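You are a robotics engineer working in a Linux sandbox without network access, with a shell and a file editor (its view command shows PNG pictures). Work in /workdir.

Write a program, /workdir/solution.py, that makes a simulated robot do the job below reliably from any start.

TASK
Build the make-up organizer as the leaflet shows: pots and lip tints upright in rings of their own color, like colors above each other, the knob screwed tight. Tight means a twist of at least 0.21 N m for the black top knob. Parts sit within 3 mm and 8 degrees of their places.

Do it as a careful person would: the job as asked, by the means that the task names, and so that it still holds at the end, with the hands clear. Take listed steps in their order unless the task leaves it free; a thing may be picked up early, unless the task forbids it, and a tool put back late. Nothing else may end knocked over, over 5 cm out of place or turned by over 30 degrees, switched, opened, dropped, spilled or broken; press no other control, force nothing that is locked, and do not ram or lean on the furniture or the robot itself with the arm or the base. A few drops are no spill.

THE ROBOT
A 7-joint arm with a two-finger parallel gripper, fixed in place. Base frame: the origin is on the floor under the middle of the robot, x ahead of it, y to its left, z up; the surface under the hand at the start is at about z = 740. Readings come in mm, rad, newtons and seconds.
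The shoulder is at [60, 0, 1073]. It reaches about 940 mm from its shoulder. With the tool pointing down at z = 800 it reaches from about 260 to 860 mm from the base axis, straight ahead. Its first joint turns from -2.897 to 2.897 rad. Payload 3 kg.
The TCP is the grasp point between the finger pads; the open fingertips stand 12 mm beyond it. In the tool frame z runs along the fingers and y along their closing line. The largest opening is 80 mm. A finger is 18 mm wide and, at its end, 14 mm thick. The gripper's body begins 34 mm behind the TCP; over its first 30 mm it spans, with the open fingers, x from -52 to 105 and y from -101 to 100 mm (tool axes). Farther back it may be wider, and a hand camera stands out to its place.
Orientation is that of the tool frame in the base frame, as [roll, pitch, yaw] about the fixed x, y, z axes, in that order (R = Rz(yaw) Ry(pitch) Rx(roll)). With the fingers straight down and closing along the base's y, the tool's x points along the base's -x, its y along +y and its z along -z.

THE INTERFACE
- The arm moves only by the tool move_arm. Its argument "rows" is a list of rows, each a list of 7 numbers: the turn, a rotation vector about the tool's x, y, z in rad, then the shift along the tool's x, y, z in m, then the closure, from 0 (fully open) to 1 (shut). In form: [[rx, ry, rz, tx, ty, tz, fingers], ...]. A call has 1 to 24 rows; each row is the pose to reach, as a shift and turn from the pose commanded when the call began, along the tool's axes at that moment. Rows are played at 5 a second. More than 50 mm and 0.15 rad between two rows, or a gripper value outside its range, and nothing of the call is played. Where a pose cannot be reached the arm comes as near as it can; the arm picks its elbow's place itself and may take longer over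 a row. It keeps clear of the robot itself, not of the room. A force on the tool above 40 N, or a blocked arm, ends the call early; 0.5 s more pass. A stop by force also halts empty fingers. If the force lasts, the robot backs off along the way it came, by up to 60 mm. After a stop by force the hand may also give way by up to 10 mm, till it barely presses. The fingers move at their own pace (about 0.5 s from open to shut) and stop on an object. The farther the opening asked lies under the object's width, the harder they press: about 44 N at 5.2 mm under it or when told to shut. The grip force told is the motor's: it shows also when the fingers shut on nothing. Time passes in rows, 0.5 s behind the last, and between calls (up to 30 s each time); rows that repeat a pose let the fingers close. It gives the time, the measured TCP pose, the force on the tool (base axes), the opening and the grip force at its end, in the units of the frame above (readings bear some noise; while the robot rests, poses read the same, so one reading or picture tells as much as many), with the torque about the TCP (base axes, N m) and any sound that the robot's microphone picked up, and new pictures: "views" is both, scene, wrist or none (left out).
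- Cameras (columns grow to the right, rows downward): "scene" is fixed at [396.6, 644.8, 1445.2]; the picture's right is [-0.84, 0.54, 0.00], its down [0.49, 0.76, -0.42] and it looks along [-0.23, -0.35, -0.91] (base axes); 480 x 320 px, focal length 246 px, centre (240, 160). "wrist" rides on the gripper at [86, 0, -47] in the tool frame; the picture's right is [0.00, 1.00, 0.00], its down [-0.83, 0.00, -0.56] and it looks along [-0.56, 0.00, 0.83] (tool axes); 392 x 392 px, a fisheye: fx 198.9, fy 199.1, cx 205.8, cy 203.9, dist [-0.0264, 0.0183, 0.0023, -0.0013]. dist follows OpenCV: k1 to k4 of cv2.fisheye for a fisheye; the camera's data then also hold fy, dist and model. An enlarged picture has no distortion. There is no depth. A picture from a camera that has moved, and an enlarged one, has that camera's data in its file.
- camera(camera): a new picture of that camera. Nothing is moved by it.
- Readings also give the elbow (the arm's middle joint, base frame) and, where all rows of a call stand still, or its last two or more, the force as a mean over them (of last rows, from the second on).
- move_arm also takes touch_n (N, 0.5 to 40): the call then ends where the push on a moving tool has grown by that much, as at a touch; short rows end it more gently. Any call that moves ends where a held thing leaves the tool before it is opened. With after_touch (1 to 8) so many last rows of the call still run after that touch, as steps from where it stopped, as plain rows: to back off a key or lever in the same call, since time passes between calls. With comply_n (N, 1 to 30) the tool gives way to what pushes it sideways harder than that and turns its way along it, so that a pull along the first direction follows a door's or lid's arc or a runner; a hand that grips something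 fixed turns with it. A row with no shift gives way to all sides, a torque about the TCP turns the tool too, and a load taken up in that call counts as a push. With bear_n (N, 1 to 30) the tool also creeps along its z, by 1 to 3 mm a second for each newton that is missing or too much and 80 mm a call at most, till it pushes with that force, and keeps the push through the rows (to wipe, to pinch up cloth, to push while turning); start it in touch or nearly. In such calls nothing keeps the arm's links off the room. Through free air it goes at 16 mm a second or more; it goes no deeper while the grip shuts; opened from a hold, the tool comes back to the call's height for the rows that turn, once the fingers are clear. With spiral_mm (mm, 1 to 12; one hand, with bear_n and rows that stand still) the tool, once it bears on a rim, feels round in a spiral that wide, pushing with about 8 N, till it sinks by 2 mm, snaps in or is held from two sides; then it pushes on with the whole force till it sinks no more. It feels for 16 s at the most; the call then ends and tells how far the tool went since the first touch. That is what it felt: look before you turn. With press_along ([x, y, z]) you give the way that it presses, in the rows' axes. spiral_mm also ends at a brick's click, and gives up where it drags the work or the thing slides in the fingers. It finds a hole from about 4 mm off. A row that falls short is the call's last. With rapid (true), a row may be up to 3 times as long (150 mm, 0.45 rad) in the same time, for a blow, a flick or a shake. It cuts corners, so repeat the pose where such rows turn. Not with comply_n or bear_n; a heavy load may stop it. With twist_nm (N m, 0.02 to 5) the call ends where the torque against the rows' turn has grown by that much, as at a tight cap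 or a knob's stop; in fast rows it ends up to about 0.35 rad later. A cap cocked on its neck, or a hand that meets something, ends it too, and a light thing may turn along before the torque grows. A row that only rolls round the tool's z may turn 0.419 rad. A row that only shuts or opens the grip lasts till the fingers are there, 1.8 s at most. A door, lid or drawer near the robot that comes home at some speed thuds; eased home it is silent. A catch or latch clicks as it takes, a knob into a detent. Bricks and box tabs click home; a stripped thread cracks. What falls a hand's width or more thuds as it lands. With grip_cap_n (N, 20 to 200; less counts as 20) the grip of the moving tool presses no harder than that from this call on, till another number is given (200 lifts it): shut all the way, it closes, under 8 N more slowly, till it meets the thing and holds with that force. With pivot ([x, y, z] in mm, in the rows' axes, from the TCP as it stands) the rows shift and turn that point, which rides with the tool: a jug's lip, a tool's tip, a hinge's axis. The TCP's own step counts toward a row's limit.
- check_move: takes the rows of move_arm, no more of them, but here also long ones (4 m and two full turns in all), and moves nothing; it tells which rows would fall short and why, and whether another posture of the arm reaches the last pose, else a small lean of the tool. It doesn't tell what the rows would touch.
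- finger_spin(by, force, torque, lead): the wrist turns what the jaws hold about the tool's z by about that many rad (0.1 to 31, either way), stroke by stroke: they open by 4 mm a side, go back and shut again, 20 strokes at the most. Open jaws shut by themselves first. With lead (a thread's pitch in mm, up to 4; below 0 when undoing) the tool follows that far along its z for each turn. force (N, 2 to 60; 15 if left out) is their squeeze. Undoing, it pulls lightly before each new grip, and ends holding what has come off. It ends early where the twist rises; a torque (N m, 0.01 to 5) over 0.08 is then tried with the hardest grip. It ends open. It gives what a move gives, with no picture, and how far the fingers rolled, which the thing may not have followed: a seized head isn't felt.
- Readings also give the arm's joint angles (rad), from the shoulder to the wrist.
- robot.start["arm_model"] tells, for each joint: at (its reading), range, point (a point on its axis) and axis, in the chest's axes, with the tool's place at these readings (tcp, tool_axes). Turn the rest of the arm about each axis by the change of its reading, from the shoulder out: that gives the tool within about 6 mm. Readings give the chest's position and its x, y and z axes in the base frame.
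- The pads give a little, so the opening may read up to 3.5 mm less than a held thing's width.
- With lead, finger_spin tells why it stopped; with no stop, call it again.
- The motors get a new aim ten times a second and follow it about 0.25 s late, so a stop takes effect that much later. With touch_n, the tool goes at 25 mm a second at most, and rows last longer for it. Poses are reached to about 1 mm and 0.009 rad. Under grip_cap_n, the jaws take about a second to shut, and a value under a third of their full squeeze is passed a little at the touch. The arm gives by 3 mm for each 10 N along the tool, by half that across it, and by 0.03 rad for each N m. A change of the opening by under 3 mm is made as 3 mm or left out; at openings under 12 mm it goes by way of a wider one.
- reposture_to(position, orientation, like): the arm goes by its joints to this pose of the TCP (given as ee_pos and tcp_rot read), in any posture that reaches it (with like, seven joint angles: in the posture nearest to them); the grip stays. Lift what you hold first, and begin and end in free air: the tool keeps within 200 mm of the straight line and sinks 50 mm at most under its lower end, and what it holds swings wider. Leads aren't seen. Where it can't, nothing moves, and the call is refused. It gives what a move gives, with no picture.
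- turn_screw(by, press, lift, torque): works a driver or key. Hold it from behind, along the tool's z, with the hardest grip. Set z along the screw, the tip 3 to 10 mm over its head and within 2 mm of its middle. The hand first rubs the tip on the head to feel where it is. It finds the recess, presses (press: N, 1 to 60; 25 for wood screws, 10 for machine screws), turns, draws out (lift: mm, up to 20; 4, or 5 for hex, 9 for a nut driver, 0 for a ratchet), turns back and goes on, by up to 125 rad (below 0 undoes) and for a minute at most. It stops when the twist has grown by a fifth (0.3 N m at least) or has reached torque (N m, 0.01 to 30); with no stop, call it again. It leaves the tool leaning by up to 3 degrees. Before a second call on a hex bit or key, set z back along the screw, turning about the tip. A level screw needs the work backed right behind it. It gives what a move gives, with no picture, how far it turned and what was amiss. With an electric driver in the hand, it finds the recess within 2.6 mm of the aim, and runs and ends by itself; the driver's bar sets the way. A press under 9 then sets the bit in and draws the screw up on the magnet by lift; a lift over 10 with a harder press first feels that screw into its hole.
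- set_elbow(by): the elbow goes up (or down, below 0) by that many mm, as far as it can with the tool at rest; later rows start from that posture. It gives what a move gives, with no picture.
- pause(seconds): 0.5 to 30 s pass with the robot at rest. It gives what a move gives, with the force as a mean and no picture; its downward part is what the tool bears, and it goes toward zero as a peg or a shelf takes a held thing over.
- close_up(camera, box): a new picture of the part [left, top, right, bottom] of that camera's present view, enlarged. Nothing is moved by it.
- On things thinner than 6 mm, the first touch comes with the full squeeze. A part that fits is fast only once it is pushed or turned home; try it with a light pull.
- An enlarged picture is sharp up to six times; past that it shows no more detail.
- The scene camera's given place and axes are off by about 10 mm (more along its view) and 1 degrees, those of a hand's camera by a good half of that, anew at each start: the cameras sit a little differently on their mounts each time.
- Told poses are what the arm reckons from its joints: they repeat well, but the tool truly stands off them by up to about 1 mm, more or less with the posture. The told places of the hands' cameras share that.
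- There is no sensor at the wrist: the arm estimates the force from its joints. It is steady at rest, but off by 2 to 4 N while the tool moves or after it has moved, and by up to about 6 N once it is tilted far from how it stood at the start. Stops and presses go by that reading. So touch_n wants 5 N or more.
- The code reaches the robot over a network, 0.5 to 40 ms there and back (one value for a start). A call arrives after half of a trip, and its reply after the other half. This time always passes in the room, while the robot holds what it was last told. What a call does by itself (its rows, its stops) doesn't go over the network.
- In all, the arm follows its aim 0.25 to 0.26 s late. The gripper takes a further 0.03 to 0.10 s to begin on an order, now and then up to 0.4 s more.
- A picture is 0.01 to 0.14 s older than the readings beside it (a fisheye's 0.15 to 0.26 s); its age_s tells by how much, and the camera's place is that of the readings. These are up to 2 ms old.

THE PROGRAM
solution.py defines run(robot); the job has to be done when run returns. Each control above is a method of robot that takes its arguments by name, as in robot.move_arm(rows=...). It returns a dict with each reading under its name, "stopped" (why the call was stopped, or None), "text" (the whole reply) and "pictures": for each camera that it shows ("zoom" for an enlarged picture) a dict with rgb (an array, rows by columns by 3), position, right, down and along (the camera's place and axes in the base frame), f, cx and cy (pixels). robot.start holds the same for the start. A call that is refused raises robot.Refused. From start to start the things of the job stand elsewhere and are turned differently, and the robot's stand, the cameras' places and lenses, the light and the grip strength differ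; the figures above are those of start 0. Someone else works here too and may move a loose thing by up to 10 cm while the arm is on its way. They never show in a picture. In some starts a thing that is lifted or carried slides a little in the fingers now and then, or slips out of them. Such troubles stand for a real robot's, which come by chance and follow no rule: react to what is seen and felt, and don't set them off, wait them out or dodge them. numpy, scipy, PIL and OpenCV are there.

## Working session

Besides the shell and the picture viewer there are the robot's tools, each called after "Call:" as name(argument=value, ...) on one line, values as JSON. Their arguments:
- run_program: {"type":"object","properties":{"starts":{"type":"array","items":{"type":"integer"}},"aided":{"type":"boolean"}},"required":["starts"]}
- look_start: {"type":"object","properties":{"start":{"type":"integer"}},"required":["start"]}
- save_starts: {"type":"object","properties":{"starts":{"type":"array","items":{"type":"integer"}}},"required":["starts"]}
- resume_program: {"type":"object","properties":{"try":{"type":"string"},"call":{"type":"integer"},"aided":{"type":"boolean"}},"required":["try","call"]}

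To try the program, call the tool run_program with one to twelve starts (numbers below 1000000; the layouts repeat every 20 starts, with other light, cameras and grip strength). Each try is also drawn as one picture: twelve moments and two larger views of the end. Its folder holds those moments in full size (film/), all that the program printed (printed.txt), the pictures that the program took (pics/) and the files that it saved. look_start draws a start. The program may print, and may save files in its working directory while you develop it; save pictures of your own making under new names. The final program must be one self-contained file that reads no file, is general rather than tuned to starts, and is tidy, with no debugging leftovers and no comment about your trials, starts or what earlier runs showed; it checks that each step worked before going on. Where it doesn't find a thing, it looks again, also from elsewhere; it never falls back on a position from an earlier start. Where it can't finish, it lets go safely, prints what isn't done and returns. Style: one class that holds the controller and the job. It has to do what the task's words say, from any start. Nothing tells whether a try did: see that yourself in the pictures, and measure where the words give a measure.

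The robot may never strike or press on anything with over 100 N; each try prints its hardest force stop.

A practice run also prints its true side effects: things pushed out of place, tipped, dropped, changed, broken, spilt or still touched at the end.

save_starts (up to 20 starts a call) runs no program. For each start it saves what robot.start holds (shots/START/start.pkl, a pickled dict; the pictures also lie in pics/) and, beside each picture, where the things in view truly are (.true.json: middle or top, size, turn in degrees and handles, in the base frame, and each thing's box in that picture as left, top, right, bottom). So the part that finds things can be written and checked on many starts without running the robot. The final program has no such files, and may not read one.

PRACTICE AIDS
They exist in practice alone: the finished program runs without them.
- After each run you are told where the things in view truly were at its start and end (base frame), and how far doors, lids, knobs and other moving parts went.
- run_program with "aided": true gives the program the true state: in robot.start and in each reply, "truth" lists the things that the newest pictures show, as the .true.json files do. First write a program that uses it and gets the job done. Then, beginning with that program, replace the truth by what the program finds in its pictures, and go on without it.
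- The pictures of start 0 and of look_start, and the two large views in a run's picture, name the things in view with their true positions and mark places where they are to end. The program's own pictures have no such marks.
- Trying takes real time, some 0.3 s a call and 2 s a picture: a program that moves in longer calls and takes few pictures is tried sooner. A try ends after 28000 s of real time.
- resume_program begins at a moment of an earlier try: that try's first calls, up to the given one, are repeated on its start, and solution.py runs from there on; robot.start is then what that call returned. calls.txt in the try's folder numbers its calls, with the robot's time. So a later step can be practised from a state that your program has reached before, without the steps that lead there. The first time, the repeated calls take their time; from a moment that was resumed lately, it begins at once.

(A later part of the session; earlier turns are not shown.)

```bash
cd /workdir && cat src/d_vision.py src/e_find.py
```

```text
    # ------------------------------------------------------------ pictures

    def develop(self, shot, wrist=True):
        rgb = shot['rgb'].astype(np.float32) / 255
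        axes = Rotation.from_matrix(np.c_[shot['right'], shot['down'], shot['along']]).as_matrix()
        return Record(told=pose(shot['position'], axes), focal=shot['f'], centre=np.array([shot['cx'], shot['cy']]),
                      lab=cv2.GaussianBlur(cv2.cvtColor(rgb, cv2.COLOR_RGB2Lab), (0, 0), 0.7),
                      hsv=cv2.cvtColor(cv2.GaussianBlur(rgb, (0, 0), 0.9), cv2.COLOR_RGB2HSV), size=np.array(rgb.shape[1::-1]),
                      tool=self.site @ self.tool() if wrist else None, opening=self.reading['opening'], tweak=np.eye(4))

    def eye(self, picture):
        """The pose of the camera that took the picture."""
        mount = np.eye(4) if picture.tool is None else self.mount
        return inv(self.site) @ picture.told @ mount @ picture.tweak

    def snap(self, points, margin):
        """An enlarged picture, by the hand camera, of the points with a margin round them."""
        lens = self.robot.start['pictures']['wrist']
        camera = self.tool() @ pose(CAMERA, np.c_[(0, 1, 0), np.cross(unit(VIEW), (0, 1, 0)), unit(VIEW)]) @ self.mount
        rays = carry(inv(camera), np.atleast_2d(points))
        pixels = [lens['cx'], lens['cy']] + lens['f'] * unit(rays[:, :2]) * np.arccos(unit(rays)[:, 2:])
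        room = lens['f'] * np.arctan2(margin, np.linalg.norm(rays, axis=1, keepdims=True))
        low, high = (pixels - room).min(0), (pixels + room).max(0)
        half = np.clip((high - low).max() / 2, 33, 130)
        middle = np.clip((low + high) / 2, half, np.array(lens['rgb'].shape[1::-1]) - half)
        box = [int(side) for side in (*(middle - half), *(middle + half))]
        return self.develop(self.robot.close_up(camera='wrist', box=box)['pictures']['zoom'])

    def sight(self, picture, points, solids):
        """The share of the way to each point that neither the solids nor the hand block."""
        eye = self.eye(picture)[:3, 3]
        share = free_run(eye, points, solids) if len(solids) else np.full(len(points), np.inf)
        if picture.tool is not None:
            tool = inv(picture.tool) @ self.site
            share = np.minimum(share, free_run(carry(tool, eye), carry(tool, points), hand_solids(picture.opening)))
        return share

    def views(self, pictures, solids):
        """The pictures, each with its camera's pose and the depth at which known things hide the rest."""
        views = []
        for picture in pictures:
            eye = self.eye(picture)
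            rays = (lattice(*[np.arange(2, side + 2, 4) for side in picture.size]) - picture.centre) / picture.focal
            depth, bare = [self.sight(picture, carry(eye, np.c_[rays, np.ones(len(rays))]), some).reshape(-(-picture.size // 4))
                           for some in (solids, solids[:len(self.fixtures + self.leaflet)])]
            views.append(Record(**vars(picture), eye=eye, depth=depth, vacant=depth >= bare,
                                likeness=likeness(picture.hsv, self.board_hue)))
        return views

    @staticmethod
    def pixels(view, points):
        """The rows and columns at which the points appear, and which of them are in plain view."""
        local = carry(inv(view.eye), points)
        pixels = local[..., :2] / local[..., 2:].clip(1) * view.focal + view.centre
        seen = ((pixels >= 0) & (pixels < view.size)).all(-1) & (local[..., 2] > 1)
        u, v = np.moveaxis((pixels * seen[..., None]).astype(int), -1, 0)
        return v, u, seen & (local[..., 2] < view.depth[u // 4, v // 4] + 4)

    def sample(self, view, points, colors):
        """The likeness of the points' pixels to their colors, and how much each counts: a pixel
        that may show a known part says little."""
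        v, u, seen = self.pixels(view, points)
        return view.likeness[v, u, colors], seen * np.where(view.vacant[u // 4, v // 4], 1, 0.1)

    # ------------------------------------------------------------ finding by color

    def seeds(self, color, views, axes):
        """Points of a lattice that show the color from all sides, the clearest first."""
        points = lattice(*axes)
        values, seen = np.array([self.sample(view, points, COLORS.index(color)) for view in views]).swapaxes(0, 1)
        votes = ((values * seen).sum(0) / (seen.sum(0) + 1.5)).reshape([len(axis) for axis in axes]).clip(0)
        votes = ndimage.gaussian_filter(votes, 0.9) - ndimage.gaussian_filter(votes, (7, 7, 0))
        peaks = np.flatnonzero((votes == ndimage.maximum_filter(votes, 5)) & (votes > 0.04))
        return points[peaks[np.argsort(-votes.ravel()[peaks])]]

    def match(self, form, poses, views):
        """For each pose, how well the shape's colors are met on it and missed next to it."""
        points = carry(poses, form.skin[:110])
        normals = form.normals[:110] @ poses[:, :3, :3].swapaxes(1, 2)
        sums = np.zeros((4, len(poses)))
        for view in views:
            facing = (unit(view.eye[:3, 3] - points) * normals).sum(-1)
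            inside, seen = self.sample(view, points, form.colors[:110])
            outside, clear = self.sample(view, points + 5 * normals, form.colors[:110])
            seen, clear = seen * facing.clip(0), clear * (abs(facing) < 0.35)
            sums += [(inside * seen).sum(1), seen.sum(1), (outside.clip(0) * clear).sum(1), clear.sum(1)]
        sunk = (gaps(points, BOARD_SOLIDS[:2]).min(1) + 2).clip(None, 0)
        return sums[0] / (sums[1] + 6) - 0.7 * sums[2] / (sums[3] + 6) + sunk / 15

    def search(self, form, poses, views, shift, spin):
        """The best match that a shrinking random search finds from the given poses."""
        for scale in (1, 1, 0.7, 0.5, 0.35, 0.25):
            noise = self.random.normal(size=(2, 70, 3)) * scale
            parents = poses[np.arange(70) % len(poses)]
            poses = np.vstack([poses, pose(parents[:, :3, 3] + noise[0] * shift, turn(noise[1] * spin) @ parents[:, :3, :3])])
            scores = self.match(form, poses, views)
            poses = poses[np.argsort(-scores)[:5]]
        return scores.max(), poses[0]

    # ------------------------------------------------------------ measuring by edges

    def measure(self, picture, form, placed, reach, solids, colored=False):
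        """Looks for the shape's edges within reach of where they are expected. Gives the points, the
        way across each edge, how far that way it was found, its slack, and how many were in view."""
        eye = self.eye(picture)
        points, local = carry(placed, form.points), carry(inv(placed), eye[:3, 3])
        rays = unit(local - form.points)
        left, right = (rays * form.left[:, :3]).sum(1), (rays * form.right[:, :3]).sum(1)
        outline = (left * right < 0) & form.outer
        fold = form.fold & (np.minimum(left, right) > 0.12)
        on_left = np.where(outline, left > 0, form.left[:, 2] > form.right[:, 2])
        inner, outer = [np.where(on_left, a[:, 3], b[:, 3]).astype(int)
                        for a, b in ((form.left, form.right), (form.right, form.left))]
        if form.signed:
            inner = np.where(outline, np.minimum(inner, outer), inner)
        camera = carry(inv(eye), points)
        pixels = camera[:, :2] / camera[:, 2:].clip(1) * picture.focal + picture.centre
        use = (outline & (inner < WOOD) if colored else outline | fold) & (camera[:, 2] > 20)
        use = np.flatnonzero(use & ((pixels > 4) & (pixels < picture.size - 4)).all(1))
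        use = use[self.sight(picture, points[use], solids) > 1]
        if not len(use):
            none = np.zeros((0, 3))
            return Record(points=none, across=none, miss=none[:, 0], slack=none[:, 0], outline=none[:, 0], count=0)
        points, camera, pixels, outline, inner, outer = [a[use] for a in (points, camera, pixels, outline, inner, outer)]
        across = unit(np.cross(form.along[use], rays[use])) * np.where(on_left[use], 1, -1)[:, None] @ placed[:3, :3].T
        slope = (across @ eye[:3, :3])[:, :2]
        normal, scale = unit(slope), picture.focal / camera[:, 2] / np.linalg.norm(slope, axis=1)
        span = np.maximum(reach * scale, 2)
        steps = np.arange(-np.ceil(span.max()) - 3, np.ceil(span.max()) + 3.1, 0.5)
        spots = pixels[:, None] + steps[:, None] * normal[:, None] - 0.5
        profile = sum(cv2.remap(picture.lab, (spots + k * normal[:, None, ::-1] * [1, -1]).astype(np.float32), None,
                                cv2.INTER_LINEAR, borderMode=cv2.BORDER_REPLICATE) for k in (-1, 0, 1)) / 3
        change = profile[:, :-2] - profile[:, 2:]
        if form.signed:
            strength = (change * CONTRAST[np.where(outline, inner, WOOD)][:, None]).sum(2)
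            favor = 1
        else:
            strength = np.linalg.norm(change, axis=2)
            u, v = np.moveaxis(np.clip(spots + 0.5, 0, picture.size - 1).astype(int), -1, 0)
            own = picture.likeness[v, u, inner[:, None]] - ~outline[:, None] * picture.likeness[v, u, outer[:, None]]
            favor = np.exp(0.6 * (np.roll(own, 5, 1) - np.roll(own, -5, 1)))[:, 2:-2]
        before, here, after = strength[:, :-2], strength[:, 1:-1], strength[:, 2:]
        offsets = steps[2:-2] / span[:, None]
        score = ((here >= before) & (here > after) & (here > 1.5) & (abs(offsets) <= 1)) * here * favor * np.exp(-offsets ** 2)
        best = np.arange(len(use)), score.argmax(1)
        shift = steps[2:-2][best[1]] + (before - after)[best] / 4 / np.minimum((before - 2 * here + after)[best], -1e-6)
        found = score[best] > 0
        return Record(points=points[found], across=across[found], miss=(shift / scale)[found],
                      slack=np.hypot(0.35, 0.6 / scale)[found], outline=outline[found], count=len(use))

    @staticmethod
    def leverage(edges, frame):
        """How a shift along, and a turn about, the axes of the frame moves the edges."""
        across = edges.across @ frame[:3, :3]
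        return np.c_[across, np.cross(carry(inv(frame), edges.points), across)]

    def fit(self, form, start, pictures, solids, freedom, reaches=(3, 2, 1.2, 1), axes=np.eye(3)):
        """Moves the shape onto its edges, held back by its freedom along and about the axes.
        Gives its pose and the share of its edges that the pictures bear out."""
        state, placed = np.zeros(7), start
        for reach in reaches:
            edges = [self.measure(picture, form, placed, reach, solids) for picture in pictures]
            miss, slack = [np.concatenate([getattr(e, name) for e in edges]) for name in ('miss', 'slack')]
            effect = np.vstack([np.c_[self.leverage(e, pose(placed[:3, 3], axes)) * freedom, 0.1 * e.outline] for e in edges])
            step = robust_step(effect, miss, state, slack * max(1, reach / 1.2))
            state[:6] += step[:6]
            shift, spin = (state[:6] * freedom).reshape(2, 3) @ axes.T
            placed = pose(start[:3, 3] + shift, turn(spin) @ start[:3, :3])
        return placed, np.exp(-((effect @ step - miss) / slack) ** 2).sum() / (sum(e.count for e in edges) + 10)

    def calibrate(self, pictures):
        """Fits the base's place and the camera's seat on the hand to pictures from several sides."""
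        freedom = np.r_[9, 9, 9, 0.003, 0.003, 0.05, 6, 6, 8, 0.01, 0.01, 0.01, [0.3, 0.3, 0.3, 1e-3, 1e-3, 1e-3] * len(pictures)]
        state, site, mount = np.zeros(len(freedom)), self.site, self.mount
        for reach in (10, 8, 6, 4, 3, 2, 1.5, 1.2, 1.2):
            edges = [self.measure(p, BASE, np.eye(4), reach, BASE_SOLIDS, reach > 3) for p in pictures]
            effect = np.vstack([np.c_[self.leverage(e, np.eye(4)),
                                      np.kron(np.r_[1, np.eye(len(pictures))[k]], -self.leverage(e, self.eye(p)))]
                                for k, (e, p) in enumerate(zip(edges, pictures))]) * freedom
            miss, slack = [np.concatenate([getattr(e, name) for e in edges]) for name in ('miss', 'slack')]
            state += robust_step(effect, miss, state, slack * max(1, reach / 1.2))
            changes = [nudge(x) for x in (state * freedom).reshape(-1, 6)]
            self.set_site(site @ changes[0])
            self.mount = mount @ changes[1]
            for picture, tweak in zip(pictures, changes[2:]):
                picture.tweak = tweak
        return np.exp(-(miss / slack) ** 2).sum() / (sum(e.count for e in edges) + 10)

    # ------------------------------------------------------------ looking

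    def look_around(self, target, distance, radius, count, leans=(0, 0.3), but=None, earlier=()):
        """Pictures of the target from sides that differ as much as reach and room allow."""
        target = np.asarray(target, float)
        rotations = np.array([downward(heading, lean) for heading in np.arange(16) * np.pi / 8 for lean in leans])
        tools = pose(target - rotations @ (distance * VIEW + CAMERA), rotations)
        points = carry(tools, self.load_points(self.opening))
        tools = tools[(self.postures(tools)[1] > 0.2) & (gaps(points, self.obstacles(self.held)).min(1) > 14)
                      & (points[..., 2].min(1) > 78)]
        if not len(tools):
            return self.look_around(target, distance + 50, radius, count, (0.3, 0, -0.3), but) if distance < 420 else []
        eyes = carry(tools, [CAMERA])[:, 0]
        spots = target + lattice((-8, 8), (-8, 8), (0, 8))
        clear = np.array([(free_run(eye, spots, self.obstacles(but)) > 1).mean() for eye in eyes])
        sides = [unit(self.eye(picture)[:3, 3] - target) for picture in earlier]
        pictures = []
        while len(pictures) < count and clear.max() > -1:
            novelty = np.min([np.linalg.norm(unit(eyes - target) - side, axis=1) for side in sides]
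                             + [np.full(len(tools), 0.8)], 0)
            best = np.argmax(2 * clear + novelty - 0.08 * np.array([apart(t, self.aim)[1] for t in tools]))
            clear[best] = -9
            if self.reachable(tools[best]):
                self.travel(tools[best])
                pictures.append(self.snap(target, radius))
                sides.append(unit(eyes[best] - target))
        return pictures

    def spot_base(self, picture, axes):
        """The best match for the base's four rings in one picture, and its score."""
        views = self.views([picture], [])
        key = np.array([*np.multiply(CORNERS['purple'], POT_RING), PLATE])
        results = []
        for seed in self.seeds('purple', views, (*axes, [PLATE]))[:8]:
            rotations = np.array([yaw(angle) for angle in np.arange(36) * np.pi / 18])
            results.append(self.search(BASE, pose(seed - rotations @ key, rotations), views, (5, 5, 0), (0, 0, 0.08)))
        return max([(0, None)] + [result for result in results if self.pixels(views[0], carry(result[1], BASE.skin))[2].mean() > 0.8],
                   key=lambda result: result[0])

    def find_site(self):
        """Finds the base, then measures its place and the hand camera's seat from close by."""
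        room = np.arange(-100, 1000, 6), np.arange(-1000, 1000, 6)
        for azimuth in (None, 0.8, 0, -0.8, 1.6, -1.6):
            self.set_site(pose((0, 0, 752)))
            self.fixtures, self.leaflet, self.mount = [block((-2000, 2000), (-2000, 2000), (-100, 120))], [], np.eye(4)
            pictures = []
            if azimuth is not None:
                pictures = self.look_around(yaw(azimuth) @ (620, 0, 0), 420, 400, 1, (0.3,))
            pictures.append(self.develop(self.robot.camera(camera='scene')['pictures']['scene'], wrist=False))
            score, found = max((self.spot_base(picture, room) for picture in pictures), key=lambda result: result[0])
            if score < 0.3:
                continue
            self.set_site(self.site @ found)
            self.fixtures, self.leaflet = BOARD_SOLIDS + BASE_SOLIDS, leaflet(175, 0)
            pictures = self.look_around((0, 0, 20), 310, 160, 1, (0.5, 0.3))
            score, found = self.spot_base(pictures[0], [np.arange(-150, 150, 4)] * 2)
            if score < 0.4:
                continue
            self.set_site(self.site @ found)
            pictures += self.look_around((0, 0, 20), 290, 120, 3, (-0.2, -0.05), earlier=pictures)
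            if self.calibrate(pictures) < 0.25:
                continue
            pictures += self.look_around((0, 0, 20), 260, 120, 3, (0.45, 0.3), earlier=pictures[:1])
            if self.calibrate(pictures) > 0.45:
                board = lattice(np.r_[-115:-95:5, 95:120:5], np.arange(-120, 100, 8), [0])
                self.board_hue = np.median(np.concatenate([view.hsv[v, u, 0][seen] for view in self.views(pictures, self.fixtures)
                                                           for v, u, seen in [self.pixels(view, board)]]))
                return pictures
        raise RuntimeError('the base was not found')

    def find_leaflet(self, pictures):
        xs, ys = np.arange(165.0, 260), np.arange(-120.0, 121, 10)
        feet = []
        for view in self.views([p for p in pictures if self.eye(p)[0, 3] < 190], self.fixtures):
            white, seen = self.sample(view, lattice(xs, ys, [TABLE]).reshape(len(xs), -1, 3).swapaxes(0, 1), COLORS.index('white'))
            seen = seen > 0
            paper = ndimage.minimum_filter1d(white > 0, 7, origin=-3) & seen
            feet += [(xs[k], y) for k, y, row in zip(paper.argmax(1), ys, seen) if k > 3 and row[:k].all()]
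        if len(feet) > 10:
            x, y = np.array(feet).T
            lines = lattice(xs, np.arange(-0.2, 0.2, 0.01))
            foot, slope = lines[(abs(lines[:, :1] + lines[:, 1:] * y - x) < 2).sum(1).argmax()]
            self.leaflet = leaflet(foot - 2, -slope)

    def rate(self, part, start, views, solids, reaches=(4, 3, 2, 1.2, 1)):
        """Fits the part from a rough pose, freely and as resting level. Gives the better score and pose."""
        def scored(placed, support):
            points = carry(placed, part.shape.points[::3])
            astray = max(gaps(points, props).min() - 3, -gaps(points, BOARD_SOLIDS[:2]).min() - 2,
                         -gaps(points, self.leaflet).min() - 15, EDGE - placed[0, 3], 0)
            return (support + self.match(part.shape, placed[None], views)[0]) / 2 - min(astray / 20, 0.3), placed

        props = self.fixtures + self.loose_solids(part)
        score, placed = scored(*self.fit(part.shape, start, views, solids, np.repeat((3, 0.1), 3), reaches))
        axis = abs(placed[2, :3]).argmax()
        if part.flat or axis == 2 and abs(placed[2, 2]) > 0.8:
            level = swing(placed[:3, axis], UP * np.sign(placed[2, axis])) @ placed[:3, :3]
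        else:
            axis, level = 0, swing(placed[:3, 2], unit(placed[:3, 2] * (1, 1, 0))) @ placed[:3, :3]
        grounds = np.array(BOARD_SOLIDS[:2] + BASE_BLOCKS[:1])
        height = grounds[beside(placed[None, :3, 3], grounds)[0] < 0, 7].max() + part.size[axis] / 2
        if abs(height - placed[2, 3]) < 4 and apart(placed, pose(rotation=level))[1] < 0.3:
            resting = scored(*self.fit(part.shape, pose((*placed[:2, 3], height), level), views, solids,
                                       np.array([3, 3, 0.1, 1e-4, 1e-4, 0.1]), reaches[-3:]))
            return max((score, placed), (resting[0] + 0.06, resting[1]), key=lambda result: result[0])
        return score, placed

    def locate(self, part, pictures, low, high, hints=(), decoys=()):
        """The best score and pose for the part, lying in any way between two corners but not at the decoys."""
        if not pictures:
            return 0, None
        solids = self.obstacles(part)
        views = self.views(pictures, solids)
        turns = np.array([yaw(angle) for angle in np.arange(16) * np.pi / 8])
        stances = {'tier': [turns], 'collar': [turns[:1], turns @ turn([np.pi / 2, 0, 0])]}.get(
            part.kind, [turns, turns @ turn([np.pi / 2, 0, 0])] + [turn([[np.pi, 0, 0]])] * part.round)
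        keys = part.shape.skin[part.shape.colors == COLORS.index(part.color)]
        seeds = self.seeds(part.color, views, [np.arange(a, b, 6) for a, b in zip(low, high)])
        if len(seeds):
            seeds = seeds[(gaps(seeds, self.fixtures + self.loose_solids(part), 75) < 75) & (gaps(seeds, self.leaflet) > -15)]
        in_ring = (np.linalg.norm(abs(seeds[:, :2]) - POT_RING, axis=1) < 27) & (seeds[:, 2] < PLATE + 14)
        finds = [(0, None)]

        def consider(start, views):
            score, placed = self.rate(part, start, views, solids)
            if all(np.linalg.norm(placed[:3, 3] - decoy) > 25 for decoy in decoys):
                finds.append((score, placed))
                finds.sort(key=lambda find: -find[0])

        for placed in [*hints, *self.slots(part, False)]:
            if (placed[:3, 3] > low).all() and (placed[:3, 3] < high).all():
                consider(placed, views)
        for seed in seeds[np.argsort(in_ring, kind='stable')][:14]:
            if finds[0][0] > SURE + 0.25:
                break
            near = [view for view in views if self.pixels(view, seed + lattice(*[(-8, 8)] * 3))[2].any()]
            for rotations in stances:
                rotations = rotations[np.arange(128) % len(rotations)]
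                shares = self.random.random((128, 1))
                anchors = self.random.choice(keys, 128) * shares + keys.mean(0) * (1 - shares)
                poses = pose(seed - (rotations @ anchors[..., None])[..., 0], rotations)
                poses = poses[np.argsort(-self.match(part.shape, poses, near))[:7]]
                score, placed = self.search(part.shape, poses, near, 3, np.array([0.3, 0.3, 1]) * min(0.25, 8 / part.size.max()))
                if score > max(0.1, finds[0][0] - 0.35):
                    consider(placed, near)
        return finds[0]

    def note(self, part, placed):
        """Keeps the part's pose; one whose ends are alike is taken to be the right way up."""
        if placed[2, 2] < 0 and (part.flat or part.kind == 'collar'):
            placed = placed @ pose(rotation=turn([np.pi, 0, 0]))
        part.pose, part.seen = placed, placed[:3, 3]

    def find_in_holders(self, pictures):
        """Finds the rails and dividers that stand in the slots of their holders."""
        parts = [part for part in self.parts if part.flat]
        for k, part in enumerate(parts):
            part.pose = pose((*HOLDERS[part.kind][k % 4], part.size[2] / 2))
        for part in parts:
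            solids = self.obstacles(part)
            views = self.views(pictures, solids)
            placed, support = self.fit(part.shape, part.pose, views, solids, np.array([4, 1, 0.02, 1e-3, 1e-4, 0.01]),
                                       (6, 4, 3, 2, 1.2, 1))
            part.pose = None
            if support + self.match(part.shape, placed[None], views)[0] > 2 * SURE:
                self.note(part, placed)

    def survey(self, pictures, leans=(-0.15, 0.15), zones=ZONES):
        """Looks over the table for all parts that are missing. Doubtful finds get a closer look."""
        pictures = list(pictures)
        for zone in zones:
            pictures += self.look_around((*zone, 10), 330, 175, 3, leans)
        if all(part.pose is None for part in self.parts):
            self.find_leaflet(pictures)
            self.find_in_holders(pictures)
        for part in sorted(self.parts, key=lambda part: -part.size.prod() * (1 - part.flat)):
            decoys = []
            while part.pose is None and len(decoys) < 3:
                score, placed = self.locate(part, pictures, (-260, -520, -6), (230, 480, 150), decoys=decoys)
                if score < 0.2:
                    break
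                if score > SURE + 0.2:
                    self.note(part, placed)
                elif not self.look_for(part, placed[:3, 3], 30, [placed]):
                    decoys.append(placed[:3, 3])

    def look_for(self, part, spot, span, hints=()):
        """Looks for the part within a span of the spot, and tells whether it is there."""
        part.pose, reach = None, span + part.size.max() / 2
        pictures = self.look_around(spot, 190 + reach, reach, 3, (-0.25, 0.05, 0.3))
        low, high, decoys = spot - reach, spot + reach, []
        while len(decoys) < 3:
            score, placed = self.locate(part, pictures, (*low[:2], max(low[2], -6)), (*high[:2], min(high[2], 150)), hints, decoys)
            if span <= 40 and score > SURE:
                self.note(part, placed)
            if span <= 40 or score < 0.15 or self.look_for(part, placed[:3, 3], 15, [placed]):
                break
            decoys.append(placed[:3, 3])
        return part.pose is not None

    def find(self, part):
        """Finds a part that is missing: first near to where it was last, then all over the table."""
        if part.seen is not None and self.look_for(part, np.array([*part.seen[:2], 25]), 125):
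            return
        for leans, zones in (((0.05, 0.35), ZONES + OUTSKIRTS), ((-0.35, -0.1), ZONES + OUTSKIRTS)):
            self.survey([], leans, zones)
            if part.pose is not None:
                return
        raise LookupError(f'the {part.name} was not found')

    def confirm(self, part, expected):
        """The part's pose if a picture from here shows it where it is expected, else None."""
        solids = self.obstacles(part)
        views = self.views([self.snap(carry(expected, part.shape.points), 14)], solids)
        spin = 1.5 / part.size.max()
        placed, support = self.fit(part.shape, expected, views, solids, np.array([1.5, 1.5, 0.05, spin / 30, spin / 30, spin]))
        score = 0.75 * support + 0.25 * self.match(part.shape, placed[None], views)[0]
        return placed if score > SURE and apart(placed, expected)[0] < 4 else None
```

```bash
cd /workdir && cat src/f_plan.py
```

```text
    # ------------------------------------------------------------ planning

    def ranked(self, tools, opening, solids, risks):
        """Yields the tool poses that leave room and lie in reach, each after its risk, the safer ones first."""
        points, least = hand_points(opening), 0.3 if self.held else 1.2
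        tools, risks = tools[risks < np.inf], risks[risks < np.inf]
        room = gaps(carry(tools, points[::11]), solids, 8).min(1) if len(tools) else risks
        tools, risks, room = tools[room > least], risks[room > least], room[room > least]
        if len(tools):
            margins = self.postures(tools)[1]
            risks = risks + 0.6 / margins.clip(0.1, 0.6)
            order = [k for k in np.argsort(risks + 7 / room) if margins[k] > least / 10]
            for some in (order[first:first + 40] for first in range(0, len(order), 40)):
                room = gaps(carry(tools[some], points), solids, 8).min(1)
                for risk, k in sorted((risks[k] + 7 / gap, k) for k, gap in zip(some, room) if gap > least):
                    yield risk, tools[k]

    @staticmethod
    def pinches(part, leans, axis):
        """Ways to hold a rail or divider across one of its axes: the width, tool poses, and the length of each hold."""
        x, y, z = part.pose[:3, axis]
        closing = yaw(np.arctan2(y, x)) @ turn([0, -np.clip(np.arcsin(z), -0.25, 0.25), 0])
        rotations = np.array([closing @ downward(side, lean) for side in (-np.pi / 2, np.pi / 2) for lean in leans])
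        steps = [np.arange(3.75, part.size[0] / 2 - 2, 7.5), np.arange(5, 18, 0.75),
                 part.size[2] / 2 + np.array([-9, -5, -3, -1, 1, 4])]
        spots = carry(part.pose, lattice(*[[0] if k == axis else np.r_[-s, s] for k, s in enumerate(steps)]))
        tools = pose(spots[:, None], rotations).reshape(-1, 4, 4)
        inside = (part.size / 2 - abs(carry(inv(part.pose) @ tools, PAD)) + 0.75) / 1.5
        hold = np.delete(inside, axis, 2).clip(0, 1).prod(2).mean(1) * 21
        firm = hold > (5 if axis == 1 else 0.45)
        return abs(closing[:, 0] @ part.pose[:3, :3]) @ part.size, tools[firm], hold[firm]

    @staticmethod
    def grasps(part, leans, ends):
        """Ways to hold another part by its sides or its ends: the width, tool poses, and the length of each hold."""
        centre, axis, (low, high) = part.pose[:3, 3], part.pose[:3, 2], part.stretch
        anchors = centre + np.linspace(low + 3, high - 3, int((high - low) / 6) + 1)[:, None] * axis
        if ends:
            closings, axis, low, high, anchors = [axis], UP, 3 - part.width / 2, part.width / 2 - 3, [centre, centre + 4 * UP]
        elif not part.round:
            closings = part.pose[:3, :2].T
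        elif abs(axis[2]) > 0.995:
            closings = [yaw(angle)[0] for angle in np.arange(12) * np.pi / 12]
        else:
            closings = [np.cross(axis, UP)]
        rotations = np.array([downward(np.arctan2(y, x) + side, lean) for x, y, _ in closings
                              for side in (-np.pi / 2, np.pi / 2) for lean in leans])
        depths = np.array([0.0, 3, 6, 8, 10])
        i, j, k = lattice(*[range(len(a)) for a in (rotations, anchors, depths)]).astype(int).T
        rotations, anchors = rotations[i], np.array(anchors)[j]
        steps = np.arange(-20.0, 21)
        along = ((anchors - centre) @ axis)[:, None] + steps
        x, z = np.moveaxis(steps[:, None] * (axis @ rotations)[:, None, ::2], -1, 0)
        inset = np.min([9 - abs(x), 12 - z - depths[k, None], 9 + z + depths[k, None]], 0)
        hold = ((inset / 4).clip(0, 1) * (along >= low) * (along <= high)).sum(1)
        tools = pose(anchors - depths[k, None] * rotations[:, :, 2], rotations)
        return part.size[2] if ends else part.width, tools[hold > 5], hold[hold > 5]

    def ways(self, part, stance, leans):
        """The ways to hold the part from which it could be brought to the stance."""
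        slopes = abs(part.pose[2, :3])
        if part.flat:
            return [self.pinches(part, leans, axis) for axis in {'place': [1], 'stand': [0, 1], 'upend': [2], 'lie': [0, 2]}[stance]
                    if slopes[axis] < (0.75 if axis == 1 or stance == 'lie' else 0.3) and part.size[axis] < 75]
        by_ends = stance == 'lie' and slopes[2] < 0.15 and part.size[2] < 50
        return [self.grasps(part, leans, ends) for ends in range(1 + by_ends)]

    def grips(self, part, stance):
        """The grips for which there is room round the part, each with its risk. In a tight spot the jaws open less."""
        leans = [-0.42, -0.28, -0.14, -0.07, 0, 0.07, 0.14, 0.28, 0.42] if stance == 'place' else np.arange(-8, 9) * 0.125
        grips = {}
        for width, tools, hold in self.ways(part, stance, leans):
            arms = (part.pose[:3, 3] - tools[:, :3, 3]) * (1, 1, 0)
            risks = 60 / (hold.clip(0, 16) + 2) + np.linalg.norm(arms, axis=1) / 40 + 1.5 * tools[:, 2, 0] ** 2
            if part.flat:
                risks += ((arms * tools[:, :3, 0]).sum(1) + part.size[0] / 2 - 50).clip(0) / 30
            points = hand_points(min(width + 7, 80))
            for gape, extra in ((min(width + 12, 80), 0), (min(width + 6, 80), 2)):
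                for risk, tool in self.ranked(tools, gape, self.obstacles(), risks + extra):
                    held = (inv(tool) @ part.pose)[:3] * (25, 25, 25, 0.5)
                    grips.setdefault(tuple(np.round(held[:, 2 * part.round:]).ravel()),
                                     Record(pose=inv(part.pose) @ tool, width=width, gape=gape, points=points, risk=risk))
                if len(grips) > 40:
                    break
        return grips.values()

    def plan_drag(self, part):
        """The pose in which the shut fingers can press on the part, and a shift that leaves room to grip it."""
        solids, points = self.obstacles(part), carry(part.pose, np.vstack([part.shape.skin, part.shape.points[::4]]))
        spots = carry(part.pose, np.outer((0, -0.2, 0.2, -0.4, 0.4), part.size * np.eye(3)[part.size.argmax()]))
        for spot in spots:
            spot[2] = points[np.linalg.norm((points - spot)[:, :2], axis=1) < 16, 2].max(initial=spot[2]) + 12
        presses = pose(spots[:, None], [downward(heading) for heading in np.arange(12) * np.pi / 6]).reshape(-1, 4, 4)
        presses = [tool for _, tool in self.ranked(presses, 0, solids, np.repeat((0.0, 1, 1, 3, 3), 12))]
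        ways = [way for stance in ('stand', 'lie') for way in self.ways(part, stance, [0])]
        sunk, fingers = min(gaps(points, solids).min(), -2) - 1, hand_points(0)[::3]
        along = np.arctan2(*(spots[2] - spots[1])[1::-1])
        for spare, length, angle in lattice((20, 10), (20, 40, 60, 85, 110), along + np.arange(24) * np.pi / 12):
            path = np.linspace(0, length, 9)[:, None, None] * yaw(angle)[:, 0]
            shift = path[-1, 0]
            if (gaps(points + path, solids).min() > sunk and (points + shift)[:, 0].min() > EDGE + 20 and any(
                    next(self.ranked(pose(shift) @ tools, min(width + spare, 80), solids, 0 * hold), None) for width, tools, hold in ways)):
                for tool in presses:
                    if gaps(carry(tool, fingers) + path, solids).min() > 1 and self.reachable(tool, pose(shift) @ tool):
                        return tool, shift
        return None, None

    def places(self, part):
        """All poses in which the part would be in its place."""
        if part.flat:
            radius = 81.15 if part.kind == 'rail' else 42.7
            taken = [other.pose[:2, 3] for other in self.parts if other.done and other.kind == part.kind and other is not part]
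            middles = [(yaw(angle) @ (radius, 0, part.level), angle + (part.kind == 'rail') * np.pi / 2) for angle in QUARTERS]
            return np.array([pose(middle, yaw(angle)) @ flip for middle, angle in middles for flip in FLIPS
                             if all(np.linalg.norm(middle[:2] - other) > 10 for other in taken)])
        middle = np.zeros(2)
        if part.kind == 'pot':
            middle = np.multiply(CORNERS[part.color], POT_RING)
        elif part.kind == 'tint':
            middle = carry(self.tier.pose, [*np.multiply(CORNERS[part.color], TINT_RING), 0])[:2]
        return pose((*middle, part.level), [yaw(angle) for angle in np.arange(24 if part.round else 1) * np.pi / 12])

    def slots(self, part, on_end):
        """The poses in which a rail or divider would stand in free clips: upright in its holder, or on end."""
        slots = [pose((*at, part.size[2] / 2)) for at in HOLDERS.get(part.kind, ())]
        if on_end:
            slots = [pose((*at, part.size[0] / 2), turn([0, np.pi / 2, 0])) @ flip for at in CLIPS for flip in FLIPS]
        slots = np.reshape(slots, (-1, 4, 4))
        return slots[gaps(carry(slots, part.shape.skin[:60]), self.loose_solids(part)).min(1) > 8] if part.flat else slots

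    def in_place(self, part):
        places = self.places(part)
        place = places[np.argmin([np.dot(apart(place, part.pose), (1, 30)) for place in places])]
        angle = np.arccos(min(part.pose[2, 2], 1)) if part.round else apart(place, part.pose)[1]
        return apart(place, part.pose)[0] < 2.7 and angle < (0.04 if part.kind == 'rail' else 0.1)

    @staticmethod
    def resting(part, grip, stance):
        """The safest tool pose that lets the part stand or lie at the origin, and its risk."""
        x, y, z = grip.pose[{'lie': 1, 'upend': 0}.get(stance, 2) if part.flat else 2, :3]
        lean = np.arctan2(x, -z) if abs(y) < 0.7 else np.pi / 2
        if part.flat or part.kind == 'collar' or stance == 'lie':
            lean = wrap(2 * lean + np.pi * (stance == 'lie' and not part.flat)) / 2
        elif stance == 'upend':
            lean = wrap(lean + np.pi)
        options = []
        for share in (0, 0.35, 0.7, 1):
            slant = np.sign(lean) * min(abs(lean), share * part.slant / (1 + (stance == 'lie')))
            tool = pose(rotation=downward(0, lean - slant))
            placed = tool @ inv(grip.pose)
            tool[:3, 3] -= (*placed[:2, 3], carry(placed, part.shape.points)[:, 2].min())
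            room = carry(tool, grip.points)[:, 2].min()
            options.append((7 / min(room, 8) + 6 * abs(slant) + abs(lean) if room > 1.2 else np.inf, tool))
        return min(options, key=lambda option: option[0])

    def berth(self, part, grip, stance):
        """The risk and the tool pose of the safest way to put the part in its place, or to stand
        or lay it on a free spot."""
        solids = self.obstacles(part)
        if stance == 'place' or part.flat and stance == 'upend':
            places = self.places(part) if stance == 'place' else self.slots(part, True)
            tools = places @ pose(rotation=yaw(part.round * np.arctan2(*grip.pose[:2, 1]))) @ grip.pose
            eyes = carry(tools, [CAMERA])[:, 0]
            hidden = [free_run(eye, np.array([(*place[:2, 3], part.level)]), solids)[0] < 1
                      for eye, place in zip(eyes, places)]
            leans = np.arccos(-tools[:, 2, 2].clip(-1, 1))
            risks = np.where(leans < 1.6, (4 if stance == 'place' else 1.5 - tools[:, 2, 0]) * leans + 2 * np.array(hidden), np.inf)
            if part.kind == 'knob':
                risks = np.where(leans < 0.15, 4 * leans + 3 * abs(self.postures(tools)[0][:, 6] + 2.5), np.inf)
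        else:
            risk, tool = self.resting(part, grip, stance)
            spots = lattice(np.arange(-130, 131, 43), np.arange(-450, 451, 45), [0])
            board = beside(spots, np.array(BOARD_SOLIDS[1:2]))[:, 0]
            spots[:, 2] = TABLE * (board > 0)
            free = beside(spots, np.array(solids[2:])).min(1) - part.size.max() / 2
            good = (free > 25) & (abs(board) > part.size.max() / 2 + np.where(board > 0, 25, 4))
            i, j = lattice(np.flatnonzero(good), range(12)).astype(int).T
            tools = pose(spots[i], np.array([yaw(angle) for angle in np.arange(12) * np.pi / 6])[j]) @ tool
            risks = risk + 100 / free[i].clip(1, 110) + np.linalg.norm(spots[i] - part.seen, axis=1) / 400
            if stance == 'lie' and part.round:
                home = (self.shoulder() - spots[i]) * (1, 1, 0)
                risks += abs(np.linalg.norm(home, axis=1) - 560) / 80 - 3 * (tools[:, :3, :3] @ grip.pose[2, :3] * unit(home)).sum(1)
        risks = risks + 0.05 * np.linalg.norm(tools[:, :3, 0] - self.aim[:3, 0], axis=1)
        return next(self.ranked(tools, min(grip.width + 7, 80), solids, risks), (np.inf, None))

    def plan(self, part, stance):
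        """The safest grip with which the part can be taken and brought to the stance, or None."""
        fixed = stance == 'place' or part.flat and stance == 'upend'
        least = [(grip.risk + 1.9 + (0 if fixed else self.resting(part, grip, stance)[0]), grip)
                 for grip in self.grips(part, stance)]
        best, limit = None, np.inf
        for bound, grip in sorted(least, key=lambda entry: entry[0])[:500 if fixed else 25]:
            if bound >= limit:
                break
            risk, tool = self.berth(part, grip, stance)
            if grip.risk + risk < limit and self.reachable(part.pose @ grip.pose, tool):
                best, limit = grip, grip.risk + risk - 0.3
        return best
```

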